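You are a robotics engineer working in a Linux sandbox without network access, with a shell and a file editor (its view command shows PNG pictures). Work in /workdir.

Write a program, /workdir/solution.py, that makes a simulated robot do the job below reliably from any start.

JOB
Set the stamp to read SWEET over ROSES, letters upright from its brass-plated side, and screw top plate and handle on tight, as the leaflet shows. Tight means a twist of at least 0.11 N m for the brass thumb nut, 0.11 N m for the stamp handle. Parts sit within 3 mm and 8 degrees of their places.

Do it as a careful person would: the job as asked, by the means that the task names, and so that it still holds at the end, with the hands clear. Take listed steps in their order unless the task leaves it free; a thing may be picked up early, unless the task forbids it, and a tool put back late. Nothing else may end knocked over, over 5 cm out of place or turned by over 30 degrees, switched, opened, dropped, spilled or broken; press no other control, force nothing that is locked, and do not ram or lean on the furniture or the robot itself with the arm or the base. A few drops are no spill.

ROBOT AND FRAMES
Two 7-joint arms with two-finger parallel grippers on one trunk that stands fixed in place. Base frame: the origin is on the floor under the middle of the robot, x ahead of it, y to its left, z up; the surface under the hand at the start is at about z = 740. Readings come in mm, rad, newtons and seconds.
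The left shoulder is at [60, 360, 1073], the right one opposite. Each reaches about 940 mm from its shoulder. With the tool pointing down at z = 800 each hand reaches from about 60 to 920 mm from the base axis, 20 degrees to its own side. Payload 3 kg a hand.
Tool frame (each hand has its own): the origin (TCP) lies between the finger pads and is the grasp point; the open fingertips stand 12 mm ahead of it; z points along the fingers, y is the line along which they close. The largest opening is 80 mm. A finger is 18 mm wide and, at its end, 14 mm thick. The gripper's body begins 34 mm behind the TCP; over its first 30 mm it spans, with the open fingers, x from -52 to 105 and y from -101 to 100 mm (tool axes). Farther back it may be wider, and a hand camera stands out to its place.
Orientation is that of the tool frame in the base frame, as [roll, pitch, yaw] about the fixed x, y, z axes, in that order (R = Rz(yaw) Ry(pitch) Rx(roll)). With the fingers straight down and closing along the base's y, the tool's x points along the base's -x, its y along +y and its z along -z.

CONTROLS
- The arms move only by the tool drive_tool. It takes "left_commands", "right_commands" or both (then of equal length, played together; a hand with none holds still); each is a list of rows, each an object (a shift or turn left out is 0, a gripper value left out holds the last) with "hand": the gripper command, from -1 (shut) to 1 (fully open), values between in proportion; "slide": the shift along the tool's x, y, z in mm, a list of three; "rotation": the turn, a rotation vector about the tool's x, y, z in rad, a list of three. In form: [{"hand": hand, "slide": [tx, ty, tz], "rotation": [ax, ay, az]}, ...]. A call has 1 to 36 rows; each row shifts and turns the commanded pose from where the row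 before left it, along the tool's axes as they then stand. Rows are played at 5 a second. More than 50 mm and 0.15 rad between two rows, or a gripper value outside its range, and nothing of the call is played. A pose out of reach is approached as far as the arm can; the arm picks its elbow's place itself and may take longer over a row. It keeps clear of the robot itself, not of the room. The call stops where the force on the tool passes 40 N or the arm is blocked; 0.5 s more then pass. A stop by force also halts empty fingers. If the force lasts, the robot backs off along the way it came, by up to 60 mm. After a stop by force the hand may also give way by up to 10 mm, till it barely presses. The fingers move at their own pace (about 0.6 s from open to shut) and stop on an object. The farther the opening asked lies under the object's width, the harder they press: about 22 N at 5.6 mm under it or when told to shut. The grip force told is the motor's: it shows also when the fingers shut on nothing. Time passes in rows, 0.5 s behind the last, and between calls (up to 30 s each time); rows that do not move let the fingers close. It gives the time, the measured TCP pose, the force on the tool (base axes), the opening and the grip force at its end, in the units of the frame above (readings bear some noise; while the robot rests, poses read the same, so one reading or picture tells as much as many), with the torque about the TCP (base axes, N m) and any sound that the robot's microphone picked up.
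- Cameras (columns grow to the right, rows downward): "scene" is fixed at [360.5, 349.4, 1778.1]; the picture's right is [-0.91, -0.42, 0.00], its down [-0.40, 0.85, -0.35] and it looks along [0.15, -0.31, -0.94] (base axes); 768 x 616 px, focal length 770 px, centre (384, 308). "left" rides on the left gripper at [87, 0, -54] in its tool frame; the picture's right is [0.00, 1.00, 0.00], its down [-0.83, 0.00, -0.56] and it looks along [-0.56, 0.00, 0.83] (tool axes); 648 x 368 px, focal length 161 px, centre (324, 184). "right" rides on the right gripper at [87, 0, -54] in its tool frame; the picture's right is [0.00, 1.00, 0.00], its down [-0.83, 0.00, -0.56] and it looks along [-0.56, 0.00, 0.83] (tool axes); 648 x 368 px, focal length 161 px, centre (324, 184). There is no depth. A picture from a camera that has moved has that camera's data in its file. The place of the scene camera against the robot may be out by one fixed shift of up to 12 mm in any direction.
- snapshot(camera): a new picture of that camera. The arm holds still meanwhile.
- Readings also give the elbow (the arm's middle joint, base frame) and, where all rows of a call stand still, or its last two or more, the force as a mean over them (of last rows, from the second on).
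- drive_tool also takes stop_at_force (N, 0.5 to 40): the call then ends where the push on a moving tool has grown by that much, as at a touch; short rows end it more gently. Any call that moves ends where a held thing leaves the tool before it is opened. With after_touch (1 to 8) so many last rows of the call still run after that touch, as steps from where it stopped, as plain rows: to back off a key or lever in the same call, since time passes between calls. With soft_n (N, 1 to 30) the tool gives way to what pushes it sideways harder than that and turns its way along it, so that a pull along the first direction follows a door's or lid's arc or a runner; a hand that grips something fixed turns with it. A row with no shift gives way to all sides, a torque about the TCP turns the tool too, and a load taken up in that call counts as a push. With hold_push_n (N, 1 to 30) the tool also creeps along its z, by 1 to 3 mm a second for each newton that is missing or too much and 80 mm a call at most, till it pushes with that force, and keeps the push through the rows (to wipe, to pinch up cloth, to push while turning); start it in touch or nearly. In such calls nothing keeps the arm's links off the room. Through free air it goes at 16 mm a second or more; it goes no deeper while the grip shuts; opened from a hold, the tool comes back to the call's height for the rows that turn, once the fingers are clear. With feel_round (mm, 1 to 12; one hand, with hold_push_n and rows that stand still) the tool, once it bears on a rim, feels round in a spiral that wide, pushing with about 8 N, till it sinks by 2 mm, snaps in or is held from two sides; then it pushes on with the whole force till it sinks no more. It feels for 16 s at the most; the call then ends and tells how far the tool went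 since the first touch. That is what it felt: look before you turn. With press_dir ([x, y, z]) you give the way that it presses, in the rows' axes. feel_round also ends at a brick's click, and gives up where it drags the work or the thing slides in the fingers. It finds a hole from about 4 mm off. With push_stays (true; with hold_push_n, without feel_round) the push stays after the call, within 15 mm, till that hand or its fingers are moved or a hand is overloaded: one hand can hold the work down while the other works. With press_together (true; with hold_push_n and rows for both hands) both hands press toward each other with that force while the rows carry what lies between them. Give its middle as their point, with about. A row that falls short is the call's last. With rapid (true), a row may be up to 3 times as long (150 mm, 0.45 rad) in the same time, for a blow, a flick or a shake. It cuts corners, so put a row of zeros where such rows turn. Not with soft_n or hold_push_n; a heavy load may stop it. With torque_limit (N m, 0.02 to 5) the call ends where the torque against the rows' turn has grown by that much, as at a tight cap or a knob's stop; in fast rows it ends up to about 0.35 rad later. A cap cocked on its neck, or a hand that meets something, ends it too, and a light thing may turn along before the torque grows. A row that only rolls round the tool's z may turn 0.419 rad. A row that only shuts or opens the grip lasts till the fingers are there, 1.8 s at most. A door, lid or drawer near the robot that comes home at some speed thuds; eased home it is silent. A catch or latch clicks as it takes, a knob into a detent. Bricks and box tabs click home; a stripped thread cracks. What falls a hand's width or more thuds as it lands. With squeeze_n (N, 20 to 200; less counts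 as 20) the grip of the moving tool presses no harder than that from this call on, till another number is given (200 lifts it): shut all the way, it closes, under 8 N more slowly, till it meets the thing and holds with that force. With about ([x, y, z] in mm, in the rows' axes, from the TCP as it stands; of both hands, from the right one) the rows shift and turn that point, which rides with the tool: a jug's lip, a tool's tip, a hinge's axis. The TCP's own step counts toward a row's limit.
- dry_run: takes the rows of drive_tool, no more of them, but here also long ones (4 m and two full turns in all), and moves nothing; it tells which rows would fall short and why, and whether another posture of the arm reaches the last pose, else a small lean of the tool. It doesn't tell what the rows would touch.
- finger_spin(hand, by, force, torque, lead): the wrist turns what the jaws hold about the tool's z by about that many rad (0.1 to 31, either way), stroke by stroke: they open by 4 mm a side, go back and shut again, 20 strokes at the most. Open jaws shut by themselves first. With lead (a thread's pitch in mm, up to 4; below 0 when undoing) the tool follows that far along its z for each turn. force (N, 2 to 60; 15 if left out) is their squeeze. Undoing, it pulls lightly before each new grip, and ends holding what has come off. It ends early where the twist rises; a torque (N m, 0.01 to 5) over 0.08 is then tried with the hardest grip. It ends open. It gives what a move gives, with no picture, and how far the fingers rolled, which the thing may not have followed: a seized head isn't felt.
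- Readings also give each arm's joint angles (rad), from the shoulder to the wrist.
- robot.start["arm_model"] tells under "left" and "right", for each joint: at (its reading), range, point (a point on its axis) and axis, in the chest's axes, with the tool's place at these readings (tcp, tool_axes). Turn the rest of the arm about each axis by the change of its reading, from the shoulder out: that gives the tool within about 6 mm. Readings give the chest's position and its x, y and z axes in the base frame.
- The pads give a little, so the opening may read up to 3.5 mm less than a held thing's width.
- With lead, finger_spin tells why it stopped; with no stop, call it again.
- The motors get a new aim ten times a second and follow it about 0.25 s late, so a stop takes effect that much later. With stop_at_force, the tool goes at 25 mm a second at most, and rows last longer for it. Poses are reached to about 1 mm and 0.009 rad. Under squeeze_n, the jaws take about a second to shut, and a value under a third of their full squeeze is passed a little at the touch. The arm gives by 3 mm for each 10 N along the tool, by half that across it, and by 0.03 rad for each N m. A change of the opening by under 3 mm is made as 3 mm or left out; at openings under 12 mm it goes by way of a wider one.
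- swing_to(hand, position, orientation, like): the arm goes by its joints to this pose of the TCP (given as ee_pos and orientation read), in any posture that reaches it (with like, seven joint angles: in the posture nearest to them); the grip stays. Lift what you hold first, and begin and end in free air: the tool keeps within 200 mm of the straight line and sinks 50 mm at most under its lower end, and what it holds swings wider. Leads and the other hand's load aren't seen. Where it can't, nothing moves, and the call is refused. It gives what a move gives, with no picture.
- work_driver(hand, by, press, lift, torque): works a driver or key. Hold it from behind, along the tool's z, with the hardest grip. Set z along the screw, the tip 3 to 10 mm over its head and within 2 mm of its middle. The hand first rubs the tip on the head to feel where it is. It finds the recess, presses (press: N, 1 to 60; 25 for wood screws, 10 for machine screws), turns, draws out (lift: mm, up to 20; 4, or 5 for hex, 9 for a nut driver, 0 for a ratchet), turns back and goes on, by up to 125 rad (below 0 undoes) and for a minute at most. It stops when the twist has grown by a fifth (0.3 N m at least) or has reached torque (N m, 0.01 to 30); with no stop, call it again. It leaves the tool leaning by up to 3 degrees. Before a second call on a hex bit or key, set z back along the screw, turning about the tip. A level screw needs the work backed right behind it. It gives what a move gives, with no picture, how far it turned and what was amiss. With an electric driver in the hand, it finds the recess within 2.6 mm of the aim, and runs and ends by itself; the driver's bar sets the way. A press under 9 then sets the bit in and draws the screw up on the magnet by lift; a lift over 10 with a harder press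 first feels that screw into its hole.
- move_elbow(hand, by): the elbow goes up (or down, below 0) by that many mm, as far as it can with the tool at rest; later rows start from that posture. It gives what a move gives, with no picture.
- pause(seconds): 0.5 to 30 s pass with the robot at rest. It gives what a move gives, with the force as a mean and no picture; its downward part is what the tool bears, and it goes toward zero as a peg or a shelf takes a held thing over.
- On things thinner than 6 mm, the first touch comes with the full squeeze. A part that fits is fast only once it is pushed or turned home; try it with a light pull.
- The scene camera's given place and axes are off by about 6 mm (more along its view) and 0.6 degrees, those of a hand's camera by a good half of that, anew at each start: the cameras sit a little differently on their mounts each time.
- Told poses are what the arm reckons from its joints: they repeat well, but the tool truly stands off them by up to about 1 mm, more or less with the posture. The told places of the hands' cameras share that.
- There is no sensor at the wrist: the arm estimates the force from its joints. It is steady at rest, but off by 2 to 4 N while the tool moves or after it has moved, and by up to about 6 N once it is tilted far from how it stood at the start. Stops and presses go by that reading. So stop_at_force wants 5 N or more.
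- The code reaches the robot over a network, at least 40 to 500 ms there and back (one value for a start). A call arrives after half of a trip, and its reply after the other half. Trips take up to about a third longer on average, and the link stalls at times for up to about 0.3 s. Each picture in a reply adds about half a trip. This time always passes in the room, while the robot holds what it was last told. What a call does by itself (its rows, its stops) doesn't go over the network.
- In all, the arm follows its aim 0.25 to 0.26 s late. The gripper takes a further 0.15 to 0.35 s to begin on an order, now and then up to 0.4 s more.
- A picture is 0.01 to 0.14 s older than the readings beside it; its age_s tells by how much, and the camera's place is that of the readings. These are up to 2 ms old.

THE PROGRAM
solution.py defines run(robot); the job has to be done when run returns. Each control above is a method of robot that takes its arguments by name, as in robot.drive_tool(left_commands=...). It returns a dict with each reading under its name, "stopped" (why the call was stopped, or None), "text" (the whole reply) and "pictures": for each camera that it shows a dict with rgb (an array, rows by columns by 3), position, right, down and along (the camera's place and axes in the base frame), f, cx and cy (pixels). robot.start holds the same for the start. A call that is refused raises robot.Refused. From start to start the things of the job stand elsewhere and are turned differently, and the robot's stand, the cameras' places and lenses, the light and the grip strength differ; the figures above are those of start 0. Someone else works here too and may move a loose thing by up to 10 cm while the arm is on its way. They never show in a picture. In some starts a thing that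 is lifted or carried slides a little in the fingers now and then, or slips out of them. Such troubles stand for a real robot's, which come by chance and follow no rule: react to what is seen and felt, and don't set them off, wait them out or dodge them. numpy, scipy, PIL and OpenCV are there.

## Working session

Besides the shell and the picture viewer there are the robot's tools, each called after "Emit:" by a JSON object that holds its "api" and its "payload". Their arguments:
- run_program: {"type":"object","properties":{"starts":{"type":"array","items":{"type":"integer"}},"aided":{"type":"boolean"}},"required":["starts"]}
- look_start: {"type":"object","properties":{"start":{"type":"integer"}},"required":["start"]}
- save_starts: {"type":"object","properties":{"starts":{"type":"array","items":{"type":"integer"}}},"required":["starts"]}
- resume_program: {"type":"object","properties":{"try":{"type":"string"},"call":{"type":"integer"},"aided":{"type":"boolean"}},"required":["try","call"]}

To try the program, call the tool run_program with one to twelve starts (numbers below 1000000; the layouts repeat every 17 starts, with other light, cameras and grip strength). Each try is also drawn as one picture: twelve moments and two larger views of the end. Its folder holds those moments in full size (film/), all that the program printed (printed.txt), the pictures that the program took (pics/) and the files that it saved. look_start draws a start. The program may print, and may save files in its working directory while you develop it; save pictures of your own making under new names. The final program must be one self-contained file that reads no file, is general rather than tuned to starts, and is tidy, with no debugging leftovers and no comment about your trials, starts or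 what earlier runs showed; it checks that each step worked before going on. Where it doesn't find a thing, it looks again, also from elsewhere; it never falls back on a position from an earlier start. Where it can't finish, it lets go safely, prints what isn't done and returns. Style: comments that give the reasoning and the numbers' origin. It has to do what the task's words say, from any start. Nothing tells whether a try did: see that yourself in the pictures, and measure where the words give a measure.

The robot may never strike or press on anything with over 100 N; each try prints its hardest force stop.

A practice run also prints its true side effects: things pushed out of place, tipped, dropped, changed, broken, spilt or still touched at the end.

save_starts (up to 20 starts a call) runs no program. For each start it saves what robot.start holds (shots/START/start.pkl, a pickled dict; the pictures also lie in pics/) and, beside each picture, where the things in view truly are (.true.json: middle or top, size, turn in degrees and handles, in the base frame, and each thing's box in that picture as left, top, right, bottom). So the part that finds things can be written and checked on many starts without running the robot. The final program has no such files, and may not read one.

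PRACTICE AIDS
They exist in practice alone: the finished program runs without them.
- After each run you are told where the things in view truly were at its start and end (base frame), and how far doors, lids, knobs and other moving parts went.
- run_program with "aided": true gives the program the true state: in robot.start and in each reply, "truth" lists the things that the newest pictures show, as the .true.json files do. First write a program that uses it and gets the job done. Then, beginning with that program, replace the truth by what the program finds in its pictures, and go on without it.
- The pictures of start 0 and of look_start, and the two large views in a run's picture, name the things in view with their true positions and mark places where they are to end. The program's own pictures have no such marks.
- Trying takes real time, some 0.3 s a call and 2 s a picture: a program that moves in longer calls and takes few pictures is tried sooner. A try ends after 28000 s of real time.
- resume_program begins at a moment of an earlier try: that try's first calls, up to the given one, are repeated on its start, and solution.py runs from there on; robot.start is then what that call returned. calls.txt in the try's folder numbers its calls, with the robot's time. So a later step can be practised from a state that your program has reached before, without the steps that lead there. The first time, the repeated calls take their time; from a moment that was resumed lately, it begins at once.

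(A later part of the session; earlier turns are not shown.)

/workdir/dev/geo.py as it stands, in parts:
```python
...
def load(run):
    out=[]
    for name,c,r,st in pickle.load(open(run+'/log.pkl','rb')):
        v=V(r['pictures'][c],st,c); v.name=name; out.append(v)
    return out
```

View /workdir/viz/a.png

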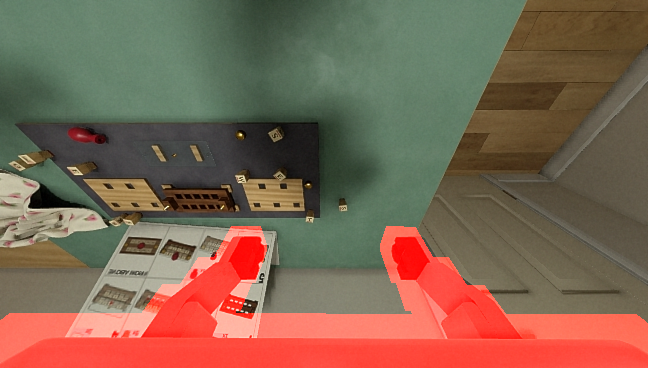

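```bash
cd /workdir; ls; ls src dev runs shots | head -120; cat src/a_head.py src/b_geom.py
```

```text
dev
pics
runs
shots
solution.py
src
start0
viz
dev:
base0.py
base1.py
cal0.npy
e1.py
e2.py
e3.py
e4.py
e5.py
e6.py
fit0.py
geo.py
m1.py
m2.py
mont.py
t1.py

runs:
002_start0
003_start0
004_start0
005_start0
006_start0
007_start0
008_start0
009_start0

shots:
0
1
10
11
12
13
14
15
16
2
3
4
5
6
7
8
9

src:
a_head.py
b_geom.py
c_view.py
e_arm.py
"""Set the title stamp to SWEET over ROSES and screw its plate and handle on.

Plan
  1. Find the project board and calibrate both hand cameras on its racks.
  2. Survey the table for the loose parts.
  3. Follow the leaflet: far row, near row, top plate, thumb nuts, handle.

Each part is looked at again right before it is gripped, measured in the fingers and
checked in its place. A part that lies on its side is first stood up, and one that
cannot go to its place in one grip is first set down nearer. After any mishap the part
is searched for anew and the step is repeated.

Units are mm, rad, N and N m. A pose is a 4 x 4 matrix.
"""
from dataclasses import dataclass
from itertools import product

import cv2
import numpy as np
from scipy import ndimage
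from scipy.spatial.transform import Rotation

# --------------------------------------------------------------------------------------
# Dimensions, measured in calibrated hand-camera pictures. The kit's frame lies on the
# table under the holder's middle; x points away from the brass plate, y to the left.
# --------------------------------------------------------------------------------------
TABLE_Z = 740.0                     # from the task; refined by the calibration
BOARD_TOP, RACK_TOP, REST_TOP = 9.0, 16.0, 17.0
DECK_TOP = 27.0                     # the holder's face with the pockets
POST_TOP = 43.0                     # its two posts, level with the seated letters
STUD_TOP, STUD_Y, STUD_RADIUS = 56.0, 67.0, 2.5
POCKET, POCKET_PITCH, ROW_X = 16.0, 22.0, 17.0
RACK_HOLE = 16.5
RACK_HOLES = [(x, side * 187.0 + y) for side in (1, -1)
              for x, y in ((20, -52), (20, 0), (20, 52), (-40, -26), (-40, 26))]
REST_X = -125.0                     # middle of the two rests that carry the plate

HEAD, STEM, RUBBER = 19.0, 15.0, 13.0           # widths of a letter block's three steps
BLOCK_HEIGHT, HEAD_FOOT, STEM_FOOT = 32.0, 16.0, 3.0
PLATE_WIDTH, PLATE_LENGTH, PLATE_THICK, PLATE_STUD = 58.0, 152.0, 6.0, 8.0

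WORDS = ("SWEET", "ROSES")          # far row, near row


class Mishap(Exception):
    """A step went wrong in a way that a fresh attempt may mend."""


# --------------------------------------------------------------------------------------
# Geometry
# --------------------------------------------------------------------------------------
def rot(axis, angle):
    return Rotation.from_euler(axis, angle).as_matrix()


def make_pose(origin=(0, 0, 0), axes=np.eye(3)):
    pose = np.eye(4)
    pose[:3, :3], pose[:3, 3] = axes, origin
    return pose


def flat_pose(x, y, z, yaw):
    return make_pose((x, y, z), rot("z", yaw))


def small_pose(six):
    """The pose of a shift (first three numbers) and a rotation vector (last three)."""
    return make_pose(six[:3], Rotation.from_rotvec(six[3:]).as_matrix())


def carry(pose, points):
    return np.asarray(points, float) @ pose[:3, :3].T + pose[:3, 3]


def yaw_of(pose):
    return float(np.arctan2(pose[1, 0], pose[0, 0]))


def wrap(angle):
    return (angle + np.pi) % (2 * np.pi) - np.pi


def unit(v):
    return v / np.maximum(np.linalg.norm(v, axis=-1, keepdims=True), 1e-9)


inv = np.linalg.inv
UP = np.array([0.0, 0.0, 1.0])


@dataclass
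class Box:
    """A cuboid, by its least and greatest corner in the frame of a pose."""
    low: tuple
    high: tuple
    pose: np.ndarray = None

    def __post_init__(self):
        self.low, self.high = np.array(self.low, float), np.array(self.high, float)
        self.pose = np.eye(4) if self.pose is None else self.pose

    def moved(self, pose):
        return Box(self.low, self.high, pose @ self.pose)

    def corners(self):
        return carry(self.pose, list(product(*zip(self.low, self.high))))

    def distance(self, points):
        """Distance of each point from the surface, below zero inside."""
        local = carry(inv(self.pose), points)
        out = np.maximum(self.low - local, local - self.high)
        return np.linalg.norm(np.maximum(out, 0), axis=-1) + np.minimum(out.max(-1), 0)

    def hides(self, eye, points, grow=0.0):
        """Whether the line of sight from the eye to each point passes through it."""
        back = inv(self.pose)
        start = carry(back, eye)
        way = carry(back, points) - start
        way[np.abs(way) < 1e-9] = 1e-9
        a, b = (self.low - grow - start) / way, (self.high + grow - start) / way
        enter, leave = np.minimum(a, b).max(-1), np.maximum(a, b).min(-1)
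        return (enter < leave) & (enter < 1) & (leave > 0)

    def surface(self, spacing):
        """Points all over its faces."""
        ticks = [np.linspace(a, b, int(np.ceil((b - a) / spacing)) + 1)
                 for a, b in zip(self.low, self.high)]
        grid = np.stack(np.meshgrid(*ticks), -1).reshape(-1, 3)
        return carry(self.pose, grid[((grid == self.low) | (grid == self.high)).any(1)])


def slab(x, y, size_x, size_y, bottom, top):
    return Box((x - size_x / 2, y - size_y / 2, bottom), (x + size_x / 2, y + size_y / 2, top))


BOARD = slab(-55, 0, 260, 600, 0, BOARD_TOP)
RACKS = [slab(-10, side * 187, 100, 144, 0, RACK_TOP) for side in (1, -1)]
RESTS = [slab(REST_X, side * 33, 36, 10, 0, REST_TOP) for side in (1, -1)]
CRADLE = slab(0, 0, 86, 166, 0, RACK_TOP)       # the corner stops round the holder
DECK = slab(0, 0, 72, 152, BOARD_TOP, DECK_TOP)
POSTS = [slab(0, side * STUD_Y, 32, 16, DECK_TOP, POST_TOP) for side in (1, -1)]
STUDS = [slab(0, side * STUD_Y, 5, 5, POST_TOP, STUD_TOP) for side in (1, -1)]
POCKETS = [(x, (2 - k) * POCKET_PITCH) for x in (ROW_X, -ROW_X) for k in range(5)]
BLOCK = [slab(0, 0, HEAD, HEAD, HEAD_FOOT, BLOCK_HEIGHT),
         slab(0, 0, STEM, STEM, STEM_FOOT, HEAD_FOOT),
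         slab(0, 0, RUBBER, RUBBER, 0, STEM_FOOT)]


def hand_boxes(opening):
    """The gripper in its tool frame: the task's figures, refined from pictures of it."""
    boxes = [Box((-21, -102, -70), (21, 102, -34)),             # body
             Box((-32, -102, -125), (32, 102, -70)),
             Box((-52, -18, -90), (-28, 18, -40)),              # the box on its back
             Box((-18, -15, -24), (18, 15, 0), make_pose((83, 0, -52), rot("y", -0.6))),
             Box((20, -8, -104), (90, 8, -72)),                 # camera, above, and its stalk
             Box((-60, -60, -280), (60, 60, -125))]             # wrist
    for side in (1, -1):
        for inner, outer, half, low, high in ((0, 14, 9, -8, 12), (3, 21, 10, -21, -8),
                                              (6, 28, 11, -34, -21)):
            a, b = sorted((side * (opening / 2 + inner), side * (opening / 2 + outer)))
            boxes.append(Box((-half, a, low), (half, b, high)))
    return boxes


DOWN = np.diag([-1.0, 1.0, -1.0])


def tool_pose(position, yaw=0.0, lean=0.0):
    """Fingers down, closing along a level line. At yaw 0 the camera is on the robot's
    side. A lean above 0 turns the tool about the closing line and lifts the camera."""
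    return make_pose(position, rot("z", yaw) @ DOWN @ rot("y", lean))


def tool_angles(tool):
    """Yaw and lean of a tool pose."""
    yaw = np.arctan2(-tool[0, 1], tool[1, 1])
    along = DOWN @ rot("z", -yaw) @ tool[:3, 2]
    return float(yaw), float(np.arctan2(along[0], along[2]))


def shifted(pose, shift):
    return make_pose(pose[:3, 3] + shift, pose[:3, :3])


def at_height(pose, z):
    return shifted(pose, UP * (z - pose[2, 3]))
```

```bash
cd /workdir; cat src/c_view.py src/e_arm.py
```

```text
# --------------------------------------------------------------------------------------
# Pictures and model fitting
# --------------------------------------------------------------------------------------
class View:
    """A hand camera's picture, with the tool's pose and opening when it was taken."""

    def __init__(self, picture, tool, opening, mount):
        self.rgb = picture["rgb"]
        u, _, vt = np.linalg.svd(np.array([picture[k] for k in ("right", "down", "along")]).T)
        self.told = make_pose(picture["position"], u @ vt)
        self.focal = picture["f"]
        self.centre = np.array([picture["cx"], picture["cy"]]) - 0.5    # of pixel indices
        self.tool, self.opening = tool, opening
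        self.set_mount(mount)
        self.free = self.outside([box.moved(tool) for box in hand_boxes(opening)], 3)

    def set_mount(self, mount):
        """Correct the told camera pose by how the camera really sits on its mount."""
        self.camera = self.told @ small_pose(mount)
        self.eye = self.camera[:3, 3]

    def depth(self, points):
        return (np.asarray(points) - self.eye) @ self.camera[:3, 2]

    def project(self, points):
        local = (np.asarray(points) - self.eye) @ self.camera[:3, :3]
        return local[..., :2] / np.maximum(local[..., 2:], 1e-3) * self.focal + self.centre

    def on_level(self, pixels, z):
        """Where the pixels' lines of sight meet the level plane at height z."""
        flat = (np.asarray(pixels, float) - self.centre) / self.focal
        way = np.concatenate([flat, np.ones_like(flat[..., :1])], -1) @ self.camera[:3, :3].T
        return self.eye + way * (z - self.eye[2]) / way[..., 2:]

    def outside(self, boxes, margin):
        """A mask of the pixels that lie at least margin pixels off all these boxes."""
        covered = np.zeros(self.rgb.shape[:2], np.uint8)
        for box in boxes:
            points = box.corners()
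            if self.depth(points).min() < 15:           # cut off what is behind the lens
                points = box.surface(12)
                points = points[self.depth(points) >= 15]
            if len(points):
                hull = cv2.convexHull(np.round(self.project(points)).astype(np.int32))
                cv2.fillConvexPoly(covered, hull, 1)
        return 1 - cv2.dilate(covered, np.ones((2 * margin + 1,) * 2, np.uint8))

    def sees(self, points, mask=None):
        """Whether each point falls in the picture and clear of the hand itself."""
        pixels = self.project(points)
        inside = ((pixels > 2) & (pixels < np.array(self.rgb.shape[1::-1]) - 3)).all(-1)
        mask = self.free if mask is None else mask
        return inside & (sample(mask, pixels, cv2.INTER_NEAREST) > 0)


def sample(image, pixels, method=cv2.INTER_LINEAR):
    """The image's values at an array of pixel places of any shape."""
    flat = np.clip(pixels.reshape(-1, 2), -9999, 9999).astype(np.float32)
    count, width = len(flat), 1024                      # remap wants a bounded 2-D map
    grid = np.zeros(((count // width + 1) * width, 2), np.float32)
    grid[:count] = flat
    values = cv2.remap(image, grid.reshape(-1, width, 2), None, method,
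                       borderMode=cv2.BORDER_REPLICATE)
    return values.reshape((-1,) + image.shape[2:])[:count].reshape(pixels.shape[:-1] + image.shape[2:])


def level_grid(centre, half_x, half_y, step):
    """Points on the level plane through centre; rows run along x, columns along y."""
    xs, ys = (np.arange(-int(half / step), int(half / step) + 1) * step for half in (half_x, half_y))
    return np.stack(np.meshgrid(xs, ys, [0.0], indexing="ij"), -1)[:, :, 0] + centre


def rim(x, y, z, size_x, size_y, bright_inside, spacing=3.0):
    """Edge samples round a level rectangle, as rows of point, tangent, way to the dark."""
    rows = []
    for axis, side in product((0, 1), (1, -1)):
        out, along = np.eye(3)[axis] * side, np.eye(3)[1 - axis]
        reach, length = (size_x, size_y)[axis] / 2, (size_y, size_x)[axis] - 3.0
        for t in np.linspace(-length / 2, length / 2, int(length / spacing) + 1):
            rows.append([(x, y, z) + out * reach + along * t, along, out if bright_inside else -out])
    return np.array(rows)


def edge_frames(view, pose, edges):
    """Pixels of posed edge samples, and unit normals in the picture toward the dark side."""
    points = carry(pose, edges[:, 0])
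    pixels = view.project(points)
    along, dark = (view.project(points + 0.1 * edges[:, k] @ pose[:3, :3].T) - pixels for k in (1, 2))
    normal = unit(along)[:, ::-1] * (1, -1)
    return pixels, normal * np.where((normal * dark).sum(1) < 0, -1, 1)[:, None]


def edge_slopes(image, pixels, normals, reach):
    """How steeply the image falls along each normal, in quarter pixels out to +-reach."""
    steps = np.arange(-reach - 1, reach + 1.1, 0.25)
    lines = pixels[:, None] + normals[:, None] * steps[:, None]
    beside = normals[:, None, ::-1] * (0.7, -0.7)
    profile = sum(sample(image, lines + k * beside) for k in (-1, 0, 1)) / 3
    slope = -4 * ndimage.gaussian_filter1d(profile, 2.0, axis=1, order=1)
    return steps[4:-4], slope[:, 4:-4]


def find_edges(image, pixels, normals, reach, least):
    """The steepest fall near each pixel: its place, and whether there is a clear one."""
    steps, slope = edge_slopes(image, pixels, normals, reach)
    if slope.ndim == 3:                                 # colours: a change either way counts
        slope = np.linalg.norm(slope, axis=2)
    best = (slope * (1 - 0.3 * (steps / reach) ** 2)).argmax(1)
    inner, rows = np.clip(best, 1, len(steps) - 2), np.arange(len(pixels))
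    before, peak, after = (slope[rows, inner + k] for k in (-1, 0, 1))
    between = np.clip(0.5 * (before - after) / np.minimum(before - 2 * peak + after, -1e-6), -2, 2)
    return pixels + normals * (steps[inner] + between / 4)[:, None], (best == inner) & (peak > least)


def fit_edges(place, spread, sights, reaches=(4, 2.5, 1.5)):
    """Fit parameters so that a model's edges fall on those in the pictures.

    place(x) gives the model's pose for the parameters x, which start at zero and have
    the prior deviations spread. sights(pose) lists, for each picture, the view, the
    image to search, the least slope that counts and the edge samples that it shows.
    Returns the parameters and the share of the samples that agree with them.
    """
    spread = np.array(spread, float)
    x, share = np.zeros(len(spread)), 0.0
    for reach in reaches:
        found, total = [], 0
        for view, image, least, edges in sights(place(x)):
            if len(edges):
                pixels, normals = edge_frames(view, place(x), edges)
                spots, clear = find_edges(image, pixels, normals, reach, least)
                found.append((view, edges[clear, 0], spots[clear], normals[clear]))
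                total += len(edges)
        if sum(len(points) for _, points, _, _ in found) < 8:
            return x, 0.0

        def misfit(x):
            pose = place(x)
            return np.concatenate([((view.project(carry(pose, points)) - spots) * normals).sum(1)
                                   for view, points, spots, normals in found])

        for _ in range(4):
            error = misfit(x)
            slopes = np.array([(misfit(x + step) - error) / step.sum()
                               for step in np.diag(spread * 1e-3)]).T
            # Cauchy weights. Neighbouring samples err together, so each counts as one of 1 px.
            weighted = slopes.T / (1 + (error / (0.25 * reach)) ** 2)
            x = x - np.linalg.solve(weighted @ slopes + np.diag(spread ** -2.0),
                                    weighted @ error + x / spread ** 2)
        share = float((np.abs(misfit(x)) < 0.8).sum() / total)
    return x, share


RACK_EDGES = np.vstack([rim(-10, side * 187, RACK_TOP, 100, 144, True, 5) for side in (1, -1)]
                       + [rim(x, y, RACK_TOP, RACK_HOLE, RACK_HOLE, False) for x, y in RACK_HOLES])


def red_of(view):
    return view.rgb[..., 0].astype(np.float32)


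def rack_sights(views, kit):
    """The racks' edges, pale on the dark board, where the pictures show them large enough."""
    points = carry(kit, RACK_EDGES[:, 0])
    for view in views:
        shown = view.sees(points) & (np.linalg.norm(points - view.eye, axis=1) < 420)
        yield view, red_of(view), 5.0, RACK_EDGES[shown]


def find_kit(views):
    """The kit's frame, by its two pale racks on the dark board; None if it isn't seen."""
    step = 5.0
    grid = level_grid((620, 0, TABLE_Z + RACK_TOP), 620, 760, step)
    total, weights = np.zeros((2,) + grid.shape[:2], np.float32)
    for view in views:
        colour = sample(view.rgb, view.project(grid)).astype(np.float32)
        weight = view.sees(grid) / np.linalg.norm(grid - view.eye, axis=-1) ** 4
        total += weight * np.clip(colour[..., 0] - colour[..., 2], 0, 110)
        weights += weight
    warmth = total / np.maximum(weights, 1e-20)
    patch, matches = level_grid((0, 0, 5), 350, 350, step), []
    for yaw in np.radians(np.arange(-180, 180, 3)):
        local = patch @ rot("z", yaw)
        board = BOARD.distance(local) < 0
        racks = np.any([rack.distance(local) < 0 for rack in RACKS], 0)
        pattern = np.where(board, racks + 0.5 * (DECK.distance(local + 10 * UP) < 0), 0)
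        pattern = np.where(board, pattern - pattern[board].mean(), 0).astype(np.float32)
        sums = [cv2.filter2D(image, -1, kernel.astype(np.float32), borderType=cv2.BORDER_CONSTANT)
                for image, kernel in ((warmth, pattern), (warmth, board), (warmth ** 2, board))]
        variance = np.maximum(sums[2] - sums[1] ** 2 / board.sum(), 25.0 * board.sum())
        score = sums[0] / np.sqrt(variance * (pattern ** 2).sum())
        x, y, _ = grid[np.unravel_index(score.argmax(), score.shape)]
        matches.append((score.max(), yaw, flat_pose(x, y, TABLE_Z, yaw)))
    # The outline is nearly the same after half a turn; the racks' holes decide.
    _, best_yaw, _ = max(matches, key=lambda m: m[0])
    fits = []
    for turn in (0, np.pi):
        guess = max((m for m in matches if abs(wrap(m[1] - best_yaw - turn)) < 0.2), key=lambda m: m[0])[2]
        x, share = fit_edges(lambda x: guess @ flat_pose(*x), (15, 15, 4, 0.05),
                             lambda kit: rack_sights(views, kit), (6, 5, 4, 3, 2))
        fits.append((share, guess @ flat_pose(*x)))
    share, kit = max(fits, key=lambda fit: fit[0])
    return kit if share > 0.3 else None


def calibrate(views, kit):
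    """Fit one camera's mount and the kit's frame to views of the racks from many sides."""
    def place(x):
        for view in views:
            view.set_mount(x[4:])
        return kit @ flat_pose(*x[:4])

    # The mount's deviations are the task's: about 3 mm and 0.3 degrees.
    x, share = fit_edges(place, (8, 8, 3, 0.03, 4, 4, 4, 0.007, 0.007, 0.007),
                         lambda pose: rack_sights(views, pose), (8, 6, 4, 3, 2, 1.5))
    return x[4:], place(x), share


# --------------------------------------------------------------------------------------
# The arms
# --------------------------------------------------------------------------------------
class Arm:
    """One arm with its gripper and camera. Both arms share the latest readings."""

    def __init__(self, robot, name, readings):
        self.robot, self.name, self.readings = robot, name, readings
        self.side = 1 if name == "left" else -1
        self.mount = np.zeros(6)        # how its camera sits off the told place
        self.table = TABLE_Z            # the table's height as this arm reckons it
        model = robot.start["arm_model"][name]
        joints = np.array(model["point"])
        self.shoulder = joints[0] + robot.start["chest position"]
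        self.upper = np.linalg.norm(joints[3] - joints[0])
        self.fore = np.linalg.norm(joints[4] - joints[3])
        self.fore_bend = np.arccos(abs(unit(joints[4] - joints[3]) @ model["axis"][4]))
        to_tool = (model["tcp"] - joints[5]) @ np.array(model["tool_axes"]).T
        self.hand_length, self.hand_offset = abs(to_tool[2]), np.hypot(*to_tool[:2])
        self.roll_range = model["range"][6]

    @property
    def tool(self):
        return make_pose(self.readings[self.name + "_ee_pos"],
                         rot("xyz", self.readings[self.name + "_orientation"]))

    @property
    def opening(self):
        return self.readings[self.name + "_width"]

    def heading(self, position):
        return np.arctan2(*(position - self.shoulder)[1::-1])

    def unwound(self, tool):
        """The tool's yaw, counted so that the wrist need not pass its end stops."""
        middle = self.heading(tool[:3, 3]) + self.side * np.mean(self.roll_range)
        return middle + wrap(tool_angles(tool)[0] - middle)

    def strain(self, tool):
        """How awkward a pose is for the arm with its elbow up; infinite if out of reach."""
        position, along = tool[:3, 3], tool[:3, 2]
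        forearm = np.append((position - self.shoulder)[:2], 0.0)
        for _ in range(4):      # the wrist sits off the tool's axis, toward the forearm
            offset = unit(forearm - (forearm @ along) * along)
            to_wrist = position - self.hand_length * along - self.hand_offset * offset - self.shoulder
            span = np.linalg.norm(to_wrist)
            at_wrist = np.arccos(np.clip((span ** 2 + self.fore ** 2 - self.upper ** 2)
                                         / (2 * span * self.fore), -1, 1))
            pitch = np.arcsin(to_wrist[2] / span) - at_wrist - self.fore_bend
            level = unit(to_wrist * (1, 1, 0))
            forearm = level * np.cos(pitch) + UP * np.sin(pitch)
        bend = np.arccos(np.clip(forearm @ along, -1, 1))
        twist = np.arccos(np.clip(unit(np.cross(forearm, along)) @ np.cross(UP, level), -1, 1))
        roll = self.side * np.arctan2(-offset @ tool[:3, 1], -offset @ tool[:3, 0])
        roll = abs(wrap(roll - np.mean(self.roll_range))) - np.ptp(self.roll_range) / 2
        slack = self.upper + self.fore - span
        # Keep off the stretched elbow, the straight wrist and the end stops.
        if slack < 8 or span < 250 or bend < 0.2 or twist > 2.0 or roll > -0.15:
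            return np.inf
        return 10 / slack + 0.1 / bend + 0.3 * twist ** 2 - 0.1 / roll

    def between(self, start, goal, step, turn=0.14):
        """Poses along the straight line to goal, the wrist turning the way that it can."""
        a, b = (np.r_[pose[:3, 3], self.unwound(pose), tool_angles(pose)[1]] for pose in (start, goal))
        count = int(max(np.linalg.norm((b - a)[:3]) / step, np.linalg.norm((b - a)[3:]) / turn)) + 1
        return [tool_pose(c[:3], *c[3:]) for c in np.linspace(a, b, count + 1)[1:-1]] + [goal]

    def note(self, reply):
        self.readings.update(reply)
        return reply["stopped"]

    def play(self, poses, opening=None, **options):
        """Drive through the poses; returns why the arm stopped short, or None."""
        while poses:
            rows, last = [], self.tool
            for pose in poses[:36]:
                step, last = inv(last) @ pose, pose
                rows.append({"slide": step[:3, 3].tolist(),
                             "rotation": Rotation.from_matrix(step[:3, :3]).as_rotvec().tolist()})
            if opening is not None:
                rows[0]["hand"] = opening / 40 - 1
            stopped = self.note(self.robot.drive_tool(**{self.name + "_commands": rows}, **options))
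            if stopped:
                return stopped
            poses = poses[36:]
            if poses:           # go on from where the arm really got
                poses = self.between(self.tool, poses[0], 45) + poses[1:]
        return None

    def move(self, *goals, step=40.0, opening=None):
        """Move through free air along straight lines."""
        for attempt in range(2):
            poses, last = [], self.tool
            for goal in goals:
                poses, last = poses + self.between(last, goal, step), goal
            stopped = self.play(poses, opening)
            if stopped:
                raise Mishap(f"the {self.name} arm was stopped: {stopped}")
            miss = inv(goals[-1]) @ self.tool
            if np.linalg.norm(miss[:3, 3]) < 4 and Rotation.from_matrix(miss[:3, :3]).magnitude() < 0.04:
                return
            goals = goals[-1:]
        raise Mishap(f"the {self.name} arm fell short")

    def feel(self, goal, step=1.5, force=6.0):
        """Creep toward goal; returns whether something was touched on the way."""
        return self.play(self.between(self.tool, goal, step), stop_at_force=force) is not None

    def settle(self, goal, tolerance=0.3, tries=3):
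        """The joints stick by about half a millimetre: nudge until the error is small."""
        for _ in range(tries):
            if np.linalg.norm((self.tool - goal)[:2, 3]) < tolerance:
                break
            self.play([goal])

    def set_opening(self, opening):
        return self.play([self.tool], opening)

    def look(self):
        picture = self.robot.snapshot(camera=self.name)["pictures"][self.name]
        return View(picture, self.tool, self.opening, self.mount)
```

```bash
cd /workdir; cat dev/t1.py dev/mont.py dev/geo.py; python3 -c "
import json
d=json.load(open('shots/0/pics/000_scene.true.json'))
print(type(d)); print(json.dumps(d)[:3000])"; ls shots/0/pics; ls runs/002_start0 runs/002_start0/pics | head -40
```

```text
import sys,pickle,time
exec(''.join(open('src/'+f).read() for f in ('a_head.py','b_geom.py','c_view.py','e_arm.py')))
np.set_printoptions(suppress=True,precision=2,linewidth=150)
class Rb: pass
for s in range(17):
    d=pickle.load(open(f'shots/{s}/start.pkl','rb')); r=Rb(); r.start=d
    arms=[Arm(r,n,dict(d)) for n in('left','right')]
    views=[View(d['pictures'][a.name],a.tool,80,a.mount) for a in arms]
    t=time.time(); k=find_kit(views)
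    print(s,None if k is None else (k[:3,3],round(yaw_of(k),3)),round(time.time()-t,2),[round(a.strain(a.tool),2) for a in arms])
a=arms[0]; print(a.shoulder,a.upper,a.fore,a.fore_bend,a.hand_length,a.hand_offset)
v=views[0]; im=v.rgb[...,::-1].copy(); im[v.free==0,2]=255
cv2.imwrite('viz/a.png',im)
import cv2,sys,numpy as np
def mont(files,out,cols=2,scale=1.5,rot=True,crop=None):
    ims=[]
    for f in files:
        im=cv2.imread(f) if isinstance(f,str) else f
        if crop: im=im[crop[1]:crop[3],crop[0]:crop[2]]
        if rot: im=im[::-1,::-1]
        im=cv2.resize(im,None,fx=scale,fy=scale,interpolation=cv2.INTER_CUBIC)
        if isinstance(f,str): cv2.putText(im,f.split('/')[-1][:-4],(5,15),0,0.5,(0,255,255),1)
        ims.append(im)
    h=max(i.shape[0] for i in ims); w=max(i.shape[1] for i in ims)
    ims=[cv2.copyMakeBorder(i,0,h-i.shape[0],0,w-i.shape[1],cv2.BORDER_CONSTANT) for i in ims]
    while len(ims)%cols: ims.append(np.zeros_like(ims[0]))
    cv2.imwrite(out,np.vstack([np.hstack(ims[i:i+cols]) for i in range(0,len(ims),cols)]))
import numpy as np, cv2, pickle
from scipy.spatial.transform import Rotation as Rot
class V:
    def __init__(s,p,r=None,h=None):
        s.rgb=p['rgb']; s.P0=np.array(p['position'],float)
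        R=np.array([p['right'],p['down'],p['along']],float).T
        u,_,vt=np.linalg.svd(R); s.R0=u@vt
        s.f=p['f']; s.c=np.array([p['cx']-.5,p['cy']-.5]); s.P=s.P0; s.R=s.R0
        s.r=r; s.h=h; s.k=0
        s.img=s.rgb.astype(np.float32)
    def cal(s,d):
        s.P=s.P0+s.R0@d[:3]; s.R=s.R0@Rot.from_rotvec(d[3:6]).as_matrix(); return s
    def proj(s,X):
        q=(np.asarray(X,float)-s.P)@s.R
        n=q[...,:2]/np.maximum(q[...,2:],1e-3)
        n=n*(1+s.k*(n**2).sum(-1,keepdims=True))
        return n*s.f+s.c
    def ray(s,uv):
        uv=np.asarray(uv,float)
        d=np.concatenate([(uv-s.c)/s.f,np.ones(uv.shape[:-1]+(1,))],-1)@s.R.T
        return d/np.linalg.norm(d,axis=-1,keepdims=True)
    def onz(s,uv,z):
        d=s.ray(uv); return s.P+d*((z-s.P[2])/d[...,2:])
    def samp(s,X):
        uv=s.proj(X).astype(np.float32)
        return cv2.remap(s.rgb,uv[...,0],uv[...,1],cv2.INTER_CUBIC)
    def plane(s,o,a,b,ra,rb,res,grid=10):
        A=np.arange(ra[0],ra[1],res); Bv=np.arange(rb[0],rb[1],res)
        X=np.array(o,float)+A[None,:,None]*np.array(a,float)+Bv[:,None,None]*np.array(b,float)
        im=np.ascontiguousarray(s.samp(X)[...,::-1])
        if grid:
            for t in range(int(np.ceil(ra[0]/grid))*grid,int(ra[1]),grid):
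                x=int(round((t-ra[0])/res)); cv2.line(im,(x,0),(x,6),(0,255,255)); cv2.putText(im,str(t),(x-8,18),0,0.35,(0,255,255))
            for t in range(int(np.ceil(rb[0]/grid))*grid,int(rb[1]),grid):
                y=int(round((t-rb[0])/res)); cv2.line(im,(0,y),(6,y),(0,255,255)); cv2.putText(im,str(t),(8,y+4),0,0.35,(0,255,255))
            for t in range(int(np.ceil(ra[0]/grid))*grid,int(ra[1]),grid):
                for u in range(int(np.ceil(rb[0]/grid))*grid,int(rb[1]),grid):
                    cv2.circle(im,(int(round((t-ra[0])/res)),int(round((u-rb[0])/res))),1,(255,255,0),-1)
        return im
def load(run):
    out=[]
    for name,c,r,st in pickle.load(open(run+'/log.pkl','rb')):
        v=V(r['pictures'][c],st,c); v.name=name; out.append(v)
    return out
<class 'dict'>
{"time_s": 0.0, "things": [{"name": "letter block", "centre": [553.0, -195.0, 765.0], "size": [19.0, 19.0, 32.0], "yaw": 14.0, "tilt": 0, "foot_top_z": [749.0, 781.0], "box": [426, 164, 441, 185]}, {"name": "letter block", "centre": [730.0, 209.0, 765.0], "size": [19.0, 19.0, 32.0], "yaw": 90.0, "tilt": 0, "foot_top_z": [749.0, 781.0], "box": [182, 353, 203, 374]}, {"name": "letter block", "centre": [787.0, -242.0, 749.0], "size": [19.0, 19.0, 32.0], "yaw": 18.0, "tilt": 90, "foot_top_z": [740.0, 759.0], "box": [297, 91, 320, 109]}, {"name": "letter block", "centre": [664.0, 391.0, 756.0], "size": [19.0, 19.0, 32.0], "yaw": -176.0, "tilt": 0, "foot_top_z": [740.0, 772.0], "box": [156, 500, 179, 520]}, {"name": "letter block", "centre": [538.0, 191.0, 765.0], "size": [19.0, 19.0, 32.0], "yaw": 25.0, "tilt": 0, "foot_top_z": [749.0, 781.0], "box": [318, 402, 333, 419]}, {"name": "letter block", "centre": [412.0, -111.0, 756.0], "size": [19.0, 19.0, 32.0], "yaw": -4.0, "tilt": 0, "foot_top_z":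 [740.0, 772.0], "box": [490, 250, 509, 272]}, {"name": "letter block", "centre": [453.0, -154.0, 756.0], "size": [19.0, 19.0, 32.0], "yaw": 135.0, "tilt": 0, "foot_top_z": [740.0, 772.0], "box": [476, 215, 494, 237]}, {"name": "letter block", "centre": [576.0, 165.0, 765.0], "size": [19.0, 19.0, 32.0], "yaw": 82.0, "tilt": 0, "foot_top_z": [749.0, 781.0], "box": [299, 371, 319, 392]}, {"name": "letter block", "centre": [427.0, -227.0, 756.0], "size": [19.0, 19.0, 32.0], "yaw": 120.0, "tilt": 180, "foot_top_z": [740.0, 772.0], "box": [510, 183, 526, 204]}, {"name": "letter block", "centre": [543.0, 246.0, 765.0], "size": [19.0, 19.0, 32.0], "yaw": -95.0, "tilt": 0, "foot_top_z": [749.0, 781.0], "box": [295, 436, 308, 444]}, {"name": "clear top plate", "centre": [547.0, 40.0, 764.0], "size": [152.0, 58.0, 14.0], "yaw": -90.0, "tilt": 0, "foot_top_z": [757.0, 771.0], "box": [326, 261, 410, 369]}, {"name": "brass thumb nut", "centre": [470.0, -58.0, 747.0], "size": [18.0, 18.0, 14.0], "yaw": 144.0, "tilt": 0, "foot_top_z": [740.0, 754.0], "box": [440, 273, 453, 287]}, {"name": "brass thumb nut", "centre": [597.0, 329.0, 756.0], "size": [18.0, 18.0, 14.0], "yaw": -45.0, "tilt": 0, "foot_top_z": [749.0, 763.0], "box": [231, 482, 246, 497]}, {"name": "stamp handle", "centre": [698.0, -237.0, 762.0], "size": [28.0, 28.0, 42.0], "yaw": 159.0, "tilt": 79, "foot_top_z": [741.0, 783.0], "box": [359, 113, 373, 127]}, {"name": "stamp holder", "centre": [672.0, 40.0, 773.0], "size": [152.0, 73.0, 47.0], "yaw": -90.0, "tilt": 0, "foot_top_z": [749.0, 796.0], "box": [241, 223, 336, 335]}, {"name": "stamp project board", "centre": [617.0, 40.0, 748.0], "size": [600.0, 260.0, 17.0], "yaw": -90.0, "tilt": 0, "foot_top_z": [740.0, 757.0], "box": [137, 117, 489, 504]}]}
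000_left.json
000_left.png
000_left.true.json
000_right.json
000_right.png
000_right.true.json
000_scene.json
000_scene.png
000_scene.true.json
runs/002_start0:
calls.txt
film
film.png
log.pkl
pics
printed.txt
solution.py

runs/002_start0/pics:
000_left.json
000_left.png
000_right.json
000_right.png
000_scene.json
000_scene.png
003_right.json
003_right.png
006_right.json
006_right.png
008_right.json
008_right.png
010_right.json
010_right.png
014_right.json
014_right.png
016_right.json
016_right.png
020_right.json
020_right.png
022_right.json
022_right.png
027_right.json
027_right.png
029_right.json
029_right.png
032_right.json
032_right.png
034_scene.json
034_scene.png
```

View /workdir/start0/pics/000_scene.png

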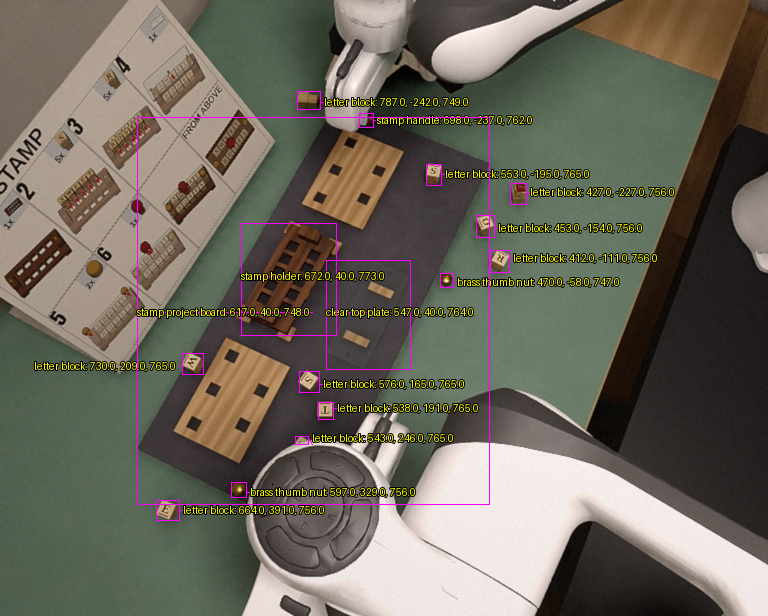

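```bash
cd /workdir; cat > dev/lay.py <<'E'
import json,glob,numpy as np
def truth(s):
    out=[]
    for f in sorted(glob.glob(f'shots/{s}/pics/*.true.json')):
        for t in json.load(open(f))['things']:
            if not any(t['name']==o['name'] and t['centre']==o['centre'] for o in out): out.append(t)
    return out
if __name__=='__main__':
  for s in range(17):
    T=truth(s); h=[t for t in T if t['name']=='stamp holder'][0]['centre']
    line=f"s{s} h({h[0]:.0f},{h[1]:.0f}) "
    for t in T:
        n=t['name']; c=t['centre']
        k={'letter block':'','clear top plate':'P','brass thumb nut':'N','stamp handle':'H'}.get(n)
        if k is None: continue
        line+=f"{k}({c[0]-h[0]:.0f},{c[1]-h[1]:.0f},{t['foot_top_z'][0]-740:.0f}{'' if t['tilt']==0 else ' t%d'%t['tilt']}) "
    print(line, 'nb',sum(t['name']=='letter block' for t in T))
E
python3 dev/lay.py; cat dev/base1.py | head -80
```

```text
s0 h(672,40) (-119,-235,9) (58,169,9) (115,-282,0 t90) (-8,351,0) (-134,151,9) (-260,-151,0) (-219,-194,0) (-96,125,9) (-245,-267,0 t180) (-129,206,9) P(-125,0,17) N(-202,-98,0) N(-75,289,9) H(26,-277,1 t79)  nb 10
s1 h(672,90) (-83,-201,9) (150,297,0) (73,-99,9) (-89,125,9) (-178,192,9) (-151,-107,9) (15,-103,9) (138,260,0) (-31,-271,9) (-33,360,0) P(-125,0,17) N(18,372,0) N(-233,110,0) H(-88,-263,5 t90)  nb 10
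s2 h(722,-60) (-266,-178,0) (-161,210,9) (45,-320,0 t90) (-109,176,9) (-123,135,9) (-127,-230,9) (-204,-150,0) (68,160,9) (-74,-208,9) (56,-112,9) P(-109,-56,9 t5) N(-163,290,9) N(24,358,0) H(-246,-74,-11 t79)  nb 10
s3 h(672,40) (198,-202,0) (30,268,9) (33,-280,9) (-121,225,9) (-176,180,9) (-152,-116,9) (-13,-271,9) (100,325,0 t90) (-102,-230,9) (-263,-96,0) P(-125,0,17) N(73,115,9) N(-145,280,9) H(-179,-208,5 t90)  nb 10
s4 h(672,-60) (-156,-181,9) (162,267,0) (12,-286,9) (-95,209,9) (-134,264,9) (-276,-180,0) (48,-110,9) (-178,180,9) (-173,-109,9) (-88,110,9) P(-125,0,17) N(99,355,0) N(62,145,9) H(64,-278,5 t90)  nb 10
s5 h(672,-10) (-254,-112,0) (-49,104,9) (-203,-236,0 t90) (-93,212,9) (205,251,0) (58,147,9) (173,-273,0) (39,344,0) (-132,-266,9) (49,-155,9) P(-125,0,17) N(108,246,0) N(-154,174,9) H(-131,-217,5 t90)  nb 10
s6 h(772,140) (-181,-229,9) (-90,235,9) (67,-84,9) (-49,271,9) (-42,363,0) (64,-151,9) (-228,-102,0) (-110,103,9) (68,-270,9) (-227,161,0 t90) P(-125,0,17) N(-151,281,9) N(-88,176,9) H(-107,-116,5 t90)  nb 10
s7 h(722,-10) (63,-284,9) (68,293,9) (-160,-138,9) (-178,59,9) (-124,282,9) (56,-198,9) (-236,-115,0) (67,-96,9) (-15,-295,9) (-82,235,9) P(-125,0,17) N(-143,224,9) N(-35,329,0) H(-218,-221,-11 t79)  nb 10
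s8 h(722,-10) (-174,-252,9) (-137,117,9) (61,-290,9) (-75,363,0) (-166,268,9) (95,-188,0) (57,-115,9) (-120,214,9) (-24,-286,9) (-129,251,9) P(-125,0,17) N(65,175,9) N(-183,-118,9) H(-226,127,-11 t79)  nb 10
s9 h(722,-10) (186,-235,0) (-113,345,0 t90) (54,-291,9) (-90,197,9) (56,274,9) (-220,-220,0) (-82,-118,9) (22,-106,9) (61,-76,9) (-28,269,9) P(-100,30,9 t13) N(-87,280,9) N(65,112,9) H(-143,-229,5 t90)  nb 10
s10 h(672,-60) (69,-179,9) (-19,269,9) (-205,-143,0 t90) (-117,262,9) (37,362,0) (-213,-236,0 t90) (-73,-91,9) (-166,169,9) (-75,-136,9) (-53,104,9) P(-125,0,17) N(-63,285,9) N(-222,-75,0) H(-264,131,-8 t79)  nb 10
s11 h(722,-10) (-60,-282,9) (-103,251,9) (-158,-262,9) (-64,-80,9) (-125,189,9) (11,-297,9) (52,133,9) (-127,109,9) (-146,-118,9) (-182,127,9) P(-125,0,17) N(-75,291,9) N(-139,258,9) H(-100,-209,5 t90)  nb 10
s12 h(672,90) (-97,-280,9) (68,205,9) (-65,-107,9) (-111,189,9) (-157,294,9) (-87,-210,9) (-219,-77,0 t90) (-29,270,9) (-132,-119,9) (26,292,9) P(-125,0,17) N(-207,99,0) N(-68,331,0) H(-137,-179,5 t90)  nb 10
s13 h(672,90) (64,-212,9) (-85,241,9) (-123,-154,9) (-74,-134,9) (-197,122,0) (-158,-181,9) (139,-249,0) (-108,293,9) (-179,-219,9) (15,370,0) P(-125,0,17) N(-156,111,9) N(-114,-120,9) H(-53,-285,5 t90)  nb 10
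s14 h(672,-10) (118,-272,0) (-164,166,9) (-164,-144,9) (-91,286,9) (-181,115,9) (-43,-296,9) (36,-289,9) (-38,287,9) (-274,-92,0) (64,135,9) P(-125,0,17) N(54,229,9) N(77,315,0) H(-217,-166,-11 t79)  nb 10
s15 h(772,40) (-86,-109,9) (54,234,9) (-253,-94,0) (-203,102,0) (5,277,9) (-143,-254,9) (-76,-189,9) (-160,253,9) (-86,-258,9) (-123,186,9) P(-125,0,17) N(-247,-145,0) N(-65,332,0) H(-168,-183,5 t90)  nb 10
s16 h(722,90) (59,-206,9) (-76,131,9) (-96,-214,9) (-83,216,9) (48,274,9) (63,-246,9) (-103,-344,0) (17,360,0) (-123,-288,9) (-171,222,9) P(-125,0,17) N(-164,145,9) N(-44,274,9) H(-164,-154,5 t90)  nb 10
import numpy as np, cv2, time, pickle
from scipy.spatial.transform import Rotation as Rot
np.set_printoptions(suppress=True,precision=2,linewidth=150)
def Rz(a): return Rot.from_euler('z',a).as_matrix()
def Ry(a): return Rot.from_euler('y',a).as_matrix()
DOWN=np.diag([-1.,1,-1])
def TR(yaw,lean=0): return Rz(yaw)@DOWN@Ry(lean)
class A:
    def __init__(s,robot,h):
        s.robot=robot; s.h=h; s.r=robot.start; s.log=[]
    @property
    def p(s): return np.array(s.r[s.h+'_ee_pos'],float)
    @property
    def R(s): return Rot.from_euler('xyz',s.r[s.h+'_orientation']).as_matrix()
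    def rows(s,poses):
        p0,R0=s.p,s.R; out=[]
        for p,R in poses:
            out.append({'slide':(R0.T@(p-p0)).tolist(),'rotation':Rot.from_matrix(R0.T@R).as_rotvec().tolist()}); p0,R0=p,R
        return out
    def line(s,p,R,step):
        p=np.array(p,float); p0,R0=s.p,s.R
        rv=Rot.from_matrix(R0.T@R).as_rotvec()
        n=max(1,int(np.ceil(max(np.linalg.norm(p-p0)/step,np.linalg.norm(rv)/.14))))
        return [(p0+(p-p0)*t,R0@Rot.from_rotvec(rv*t).as_matrix()) for t in np.arange(1,n+1)/n]
    def dv(s,rows,**kw):
        s.r=s.robot.drive_tool(**{s.h+'_commands':rows},**kw); return s.r
    def go(s,p,R,step=40,w=None,**kw):
        rows=s.rows(s.line(p,R,step))
        if w is not None: rows[0]['hand']=w/40-1
        while rows:
            s.dv(rows[:36],**kw); rows=rows[36:]
            if s.r['stopped']: break
        return s.r
    def grip(s,w): s.dv([{'hand':w/40-1}]); s.show('grip')
    def show(s,tag,p=None,R=None):
        r=s.r;h=s.h
        print(tag,s.p if p is None else s.p-p,'' if R is None else Rot.from_matrix(s.R@R.T).as_rotvec()*1000,'F',r[h+'_contact_force'],'T',r[h+'_wrist_torque'],'w',r[h+'_width'],r[h+'_gripper_force'],'t',r['clock'],r['stopped'],[l for l in r['text'].split('\n') if not l.startswith(('left','right','chest','clock','stopped'))])
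    def fine(s,p,R,n=4,tol=.2):
        e=[]
        for i in range(n):
            e.append(np.linalg.norm((s.p-p)[:2]))
            if e[-1]<tol: break
            s.go(p,R)
        e.append(np.linalg.norm((s.p-p)[:2]))
        return np.array(e)
    def snap(s,name,c=None):
        r=s.robot.snapshot(camera=c or s.h); s.log.append((name,c or s.h,r,s.r)); return r
    def truth(s,name,near):
        t=s.snap('t').get('truth',[])
        t=[x for x in t if name in x['name']]
        if t:
            x=min(t,key=lambda x:np.linalg.norm(np.array(x['centre'])-near)); print('   truth',x)
    def save(s): pickle.dump(s.log,open('log.pkl','wb'))
```

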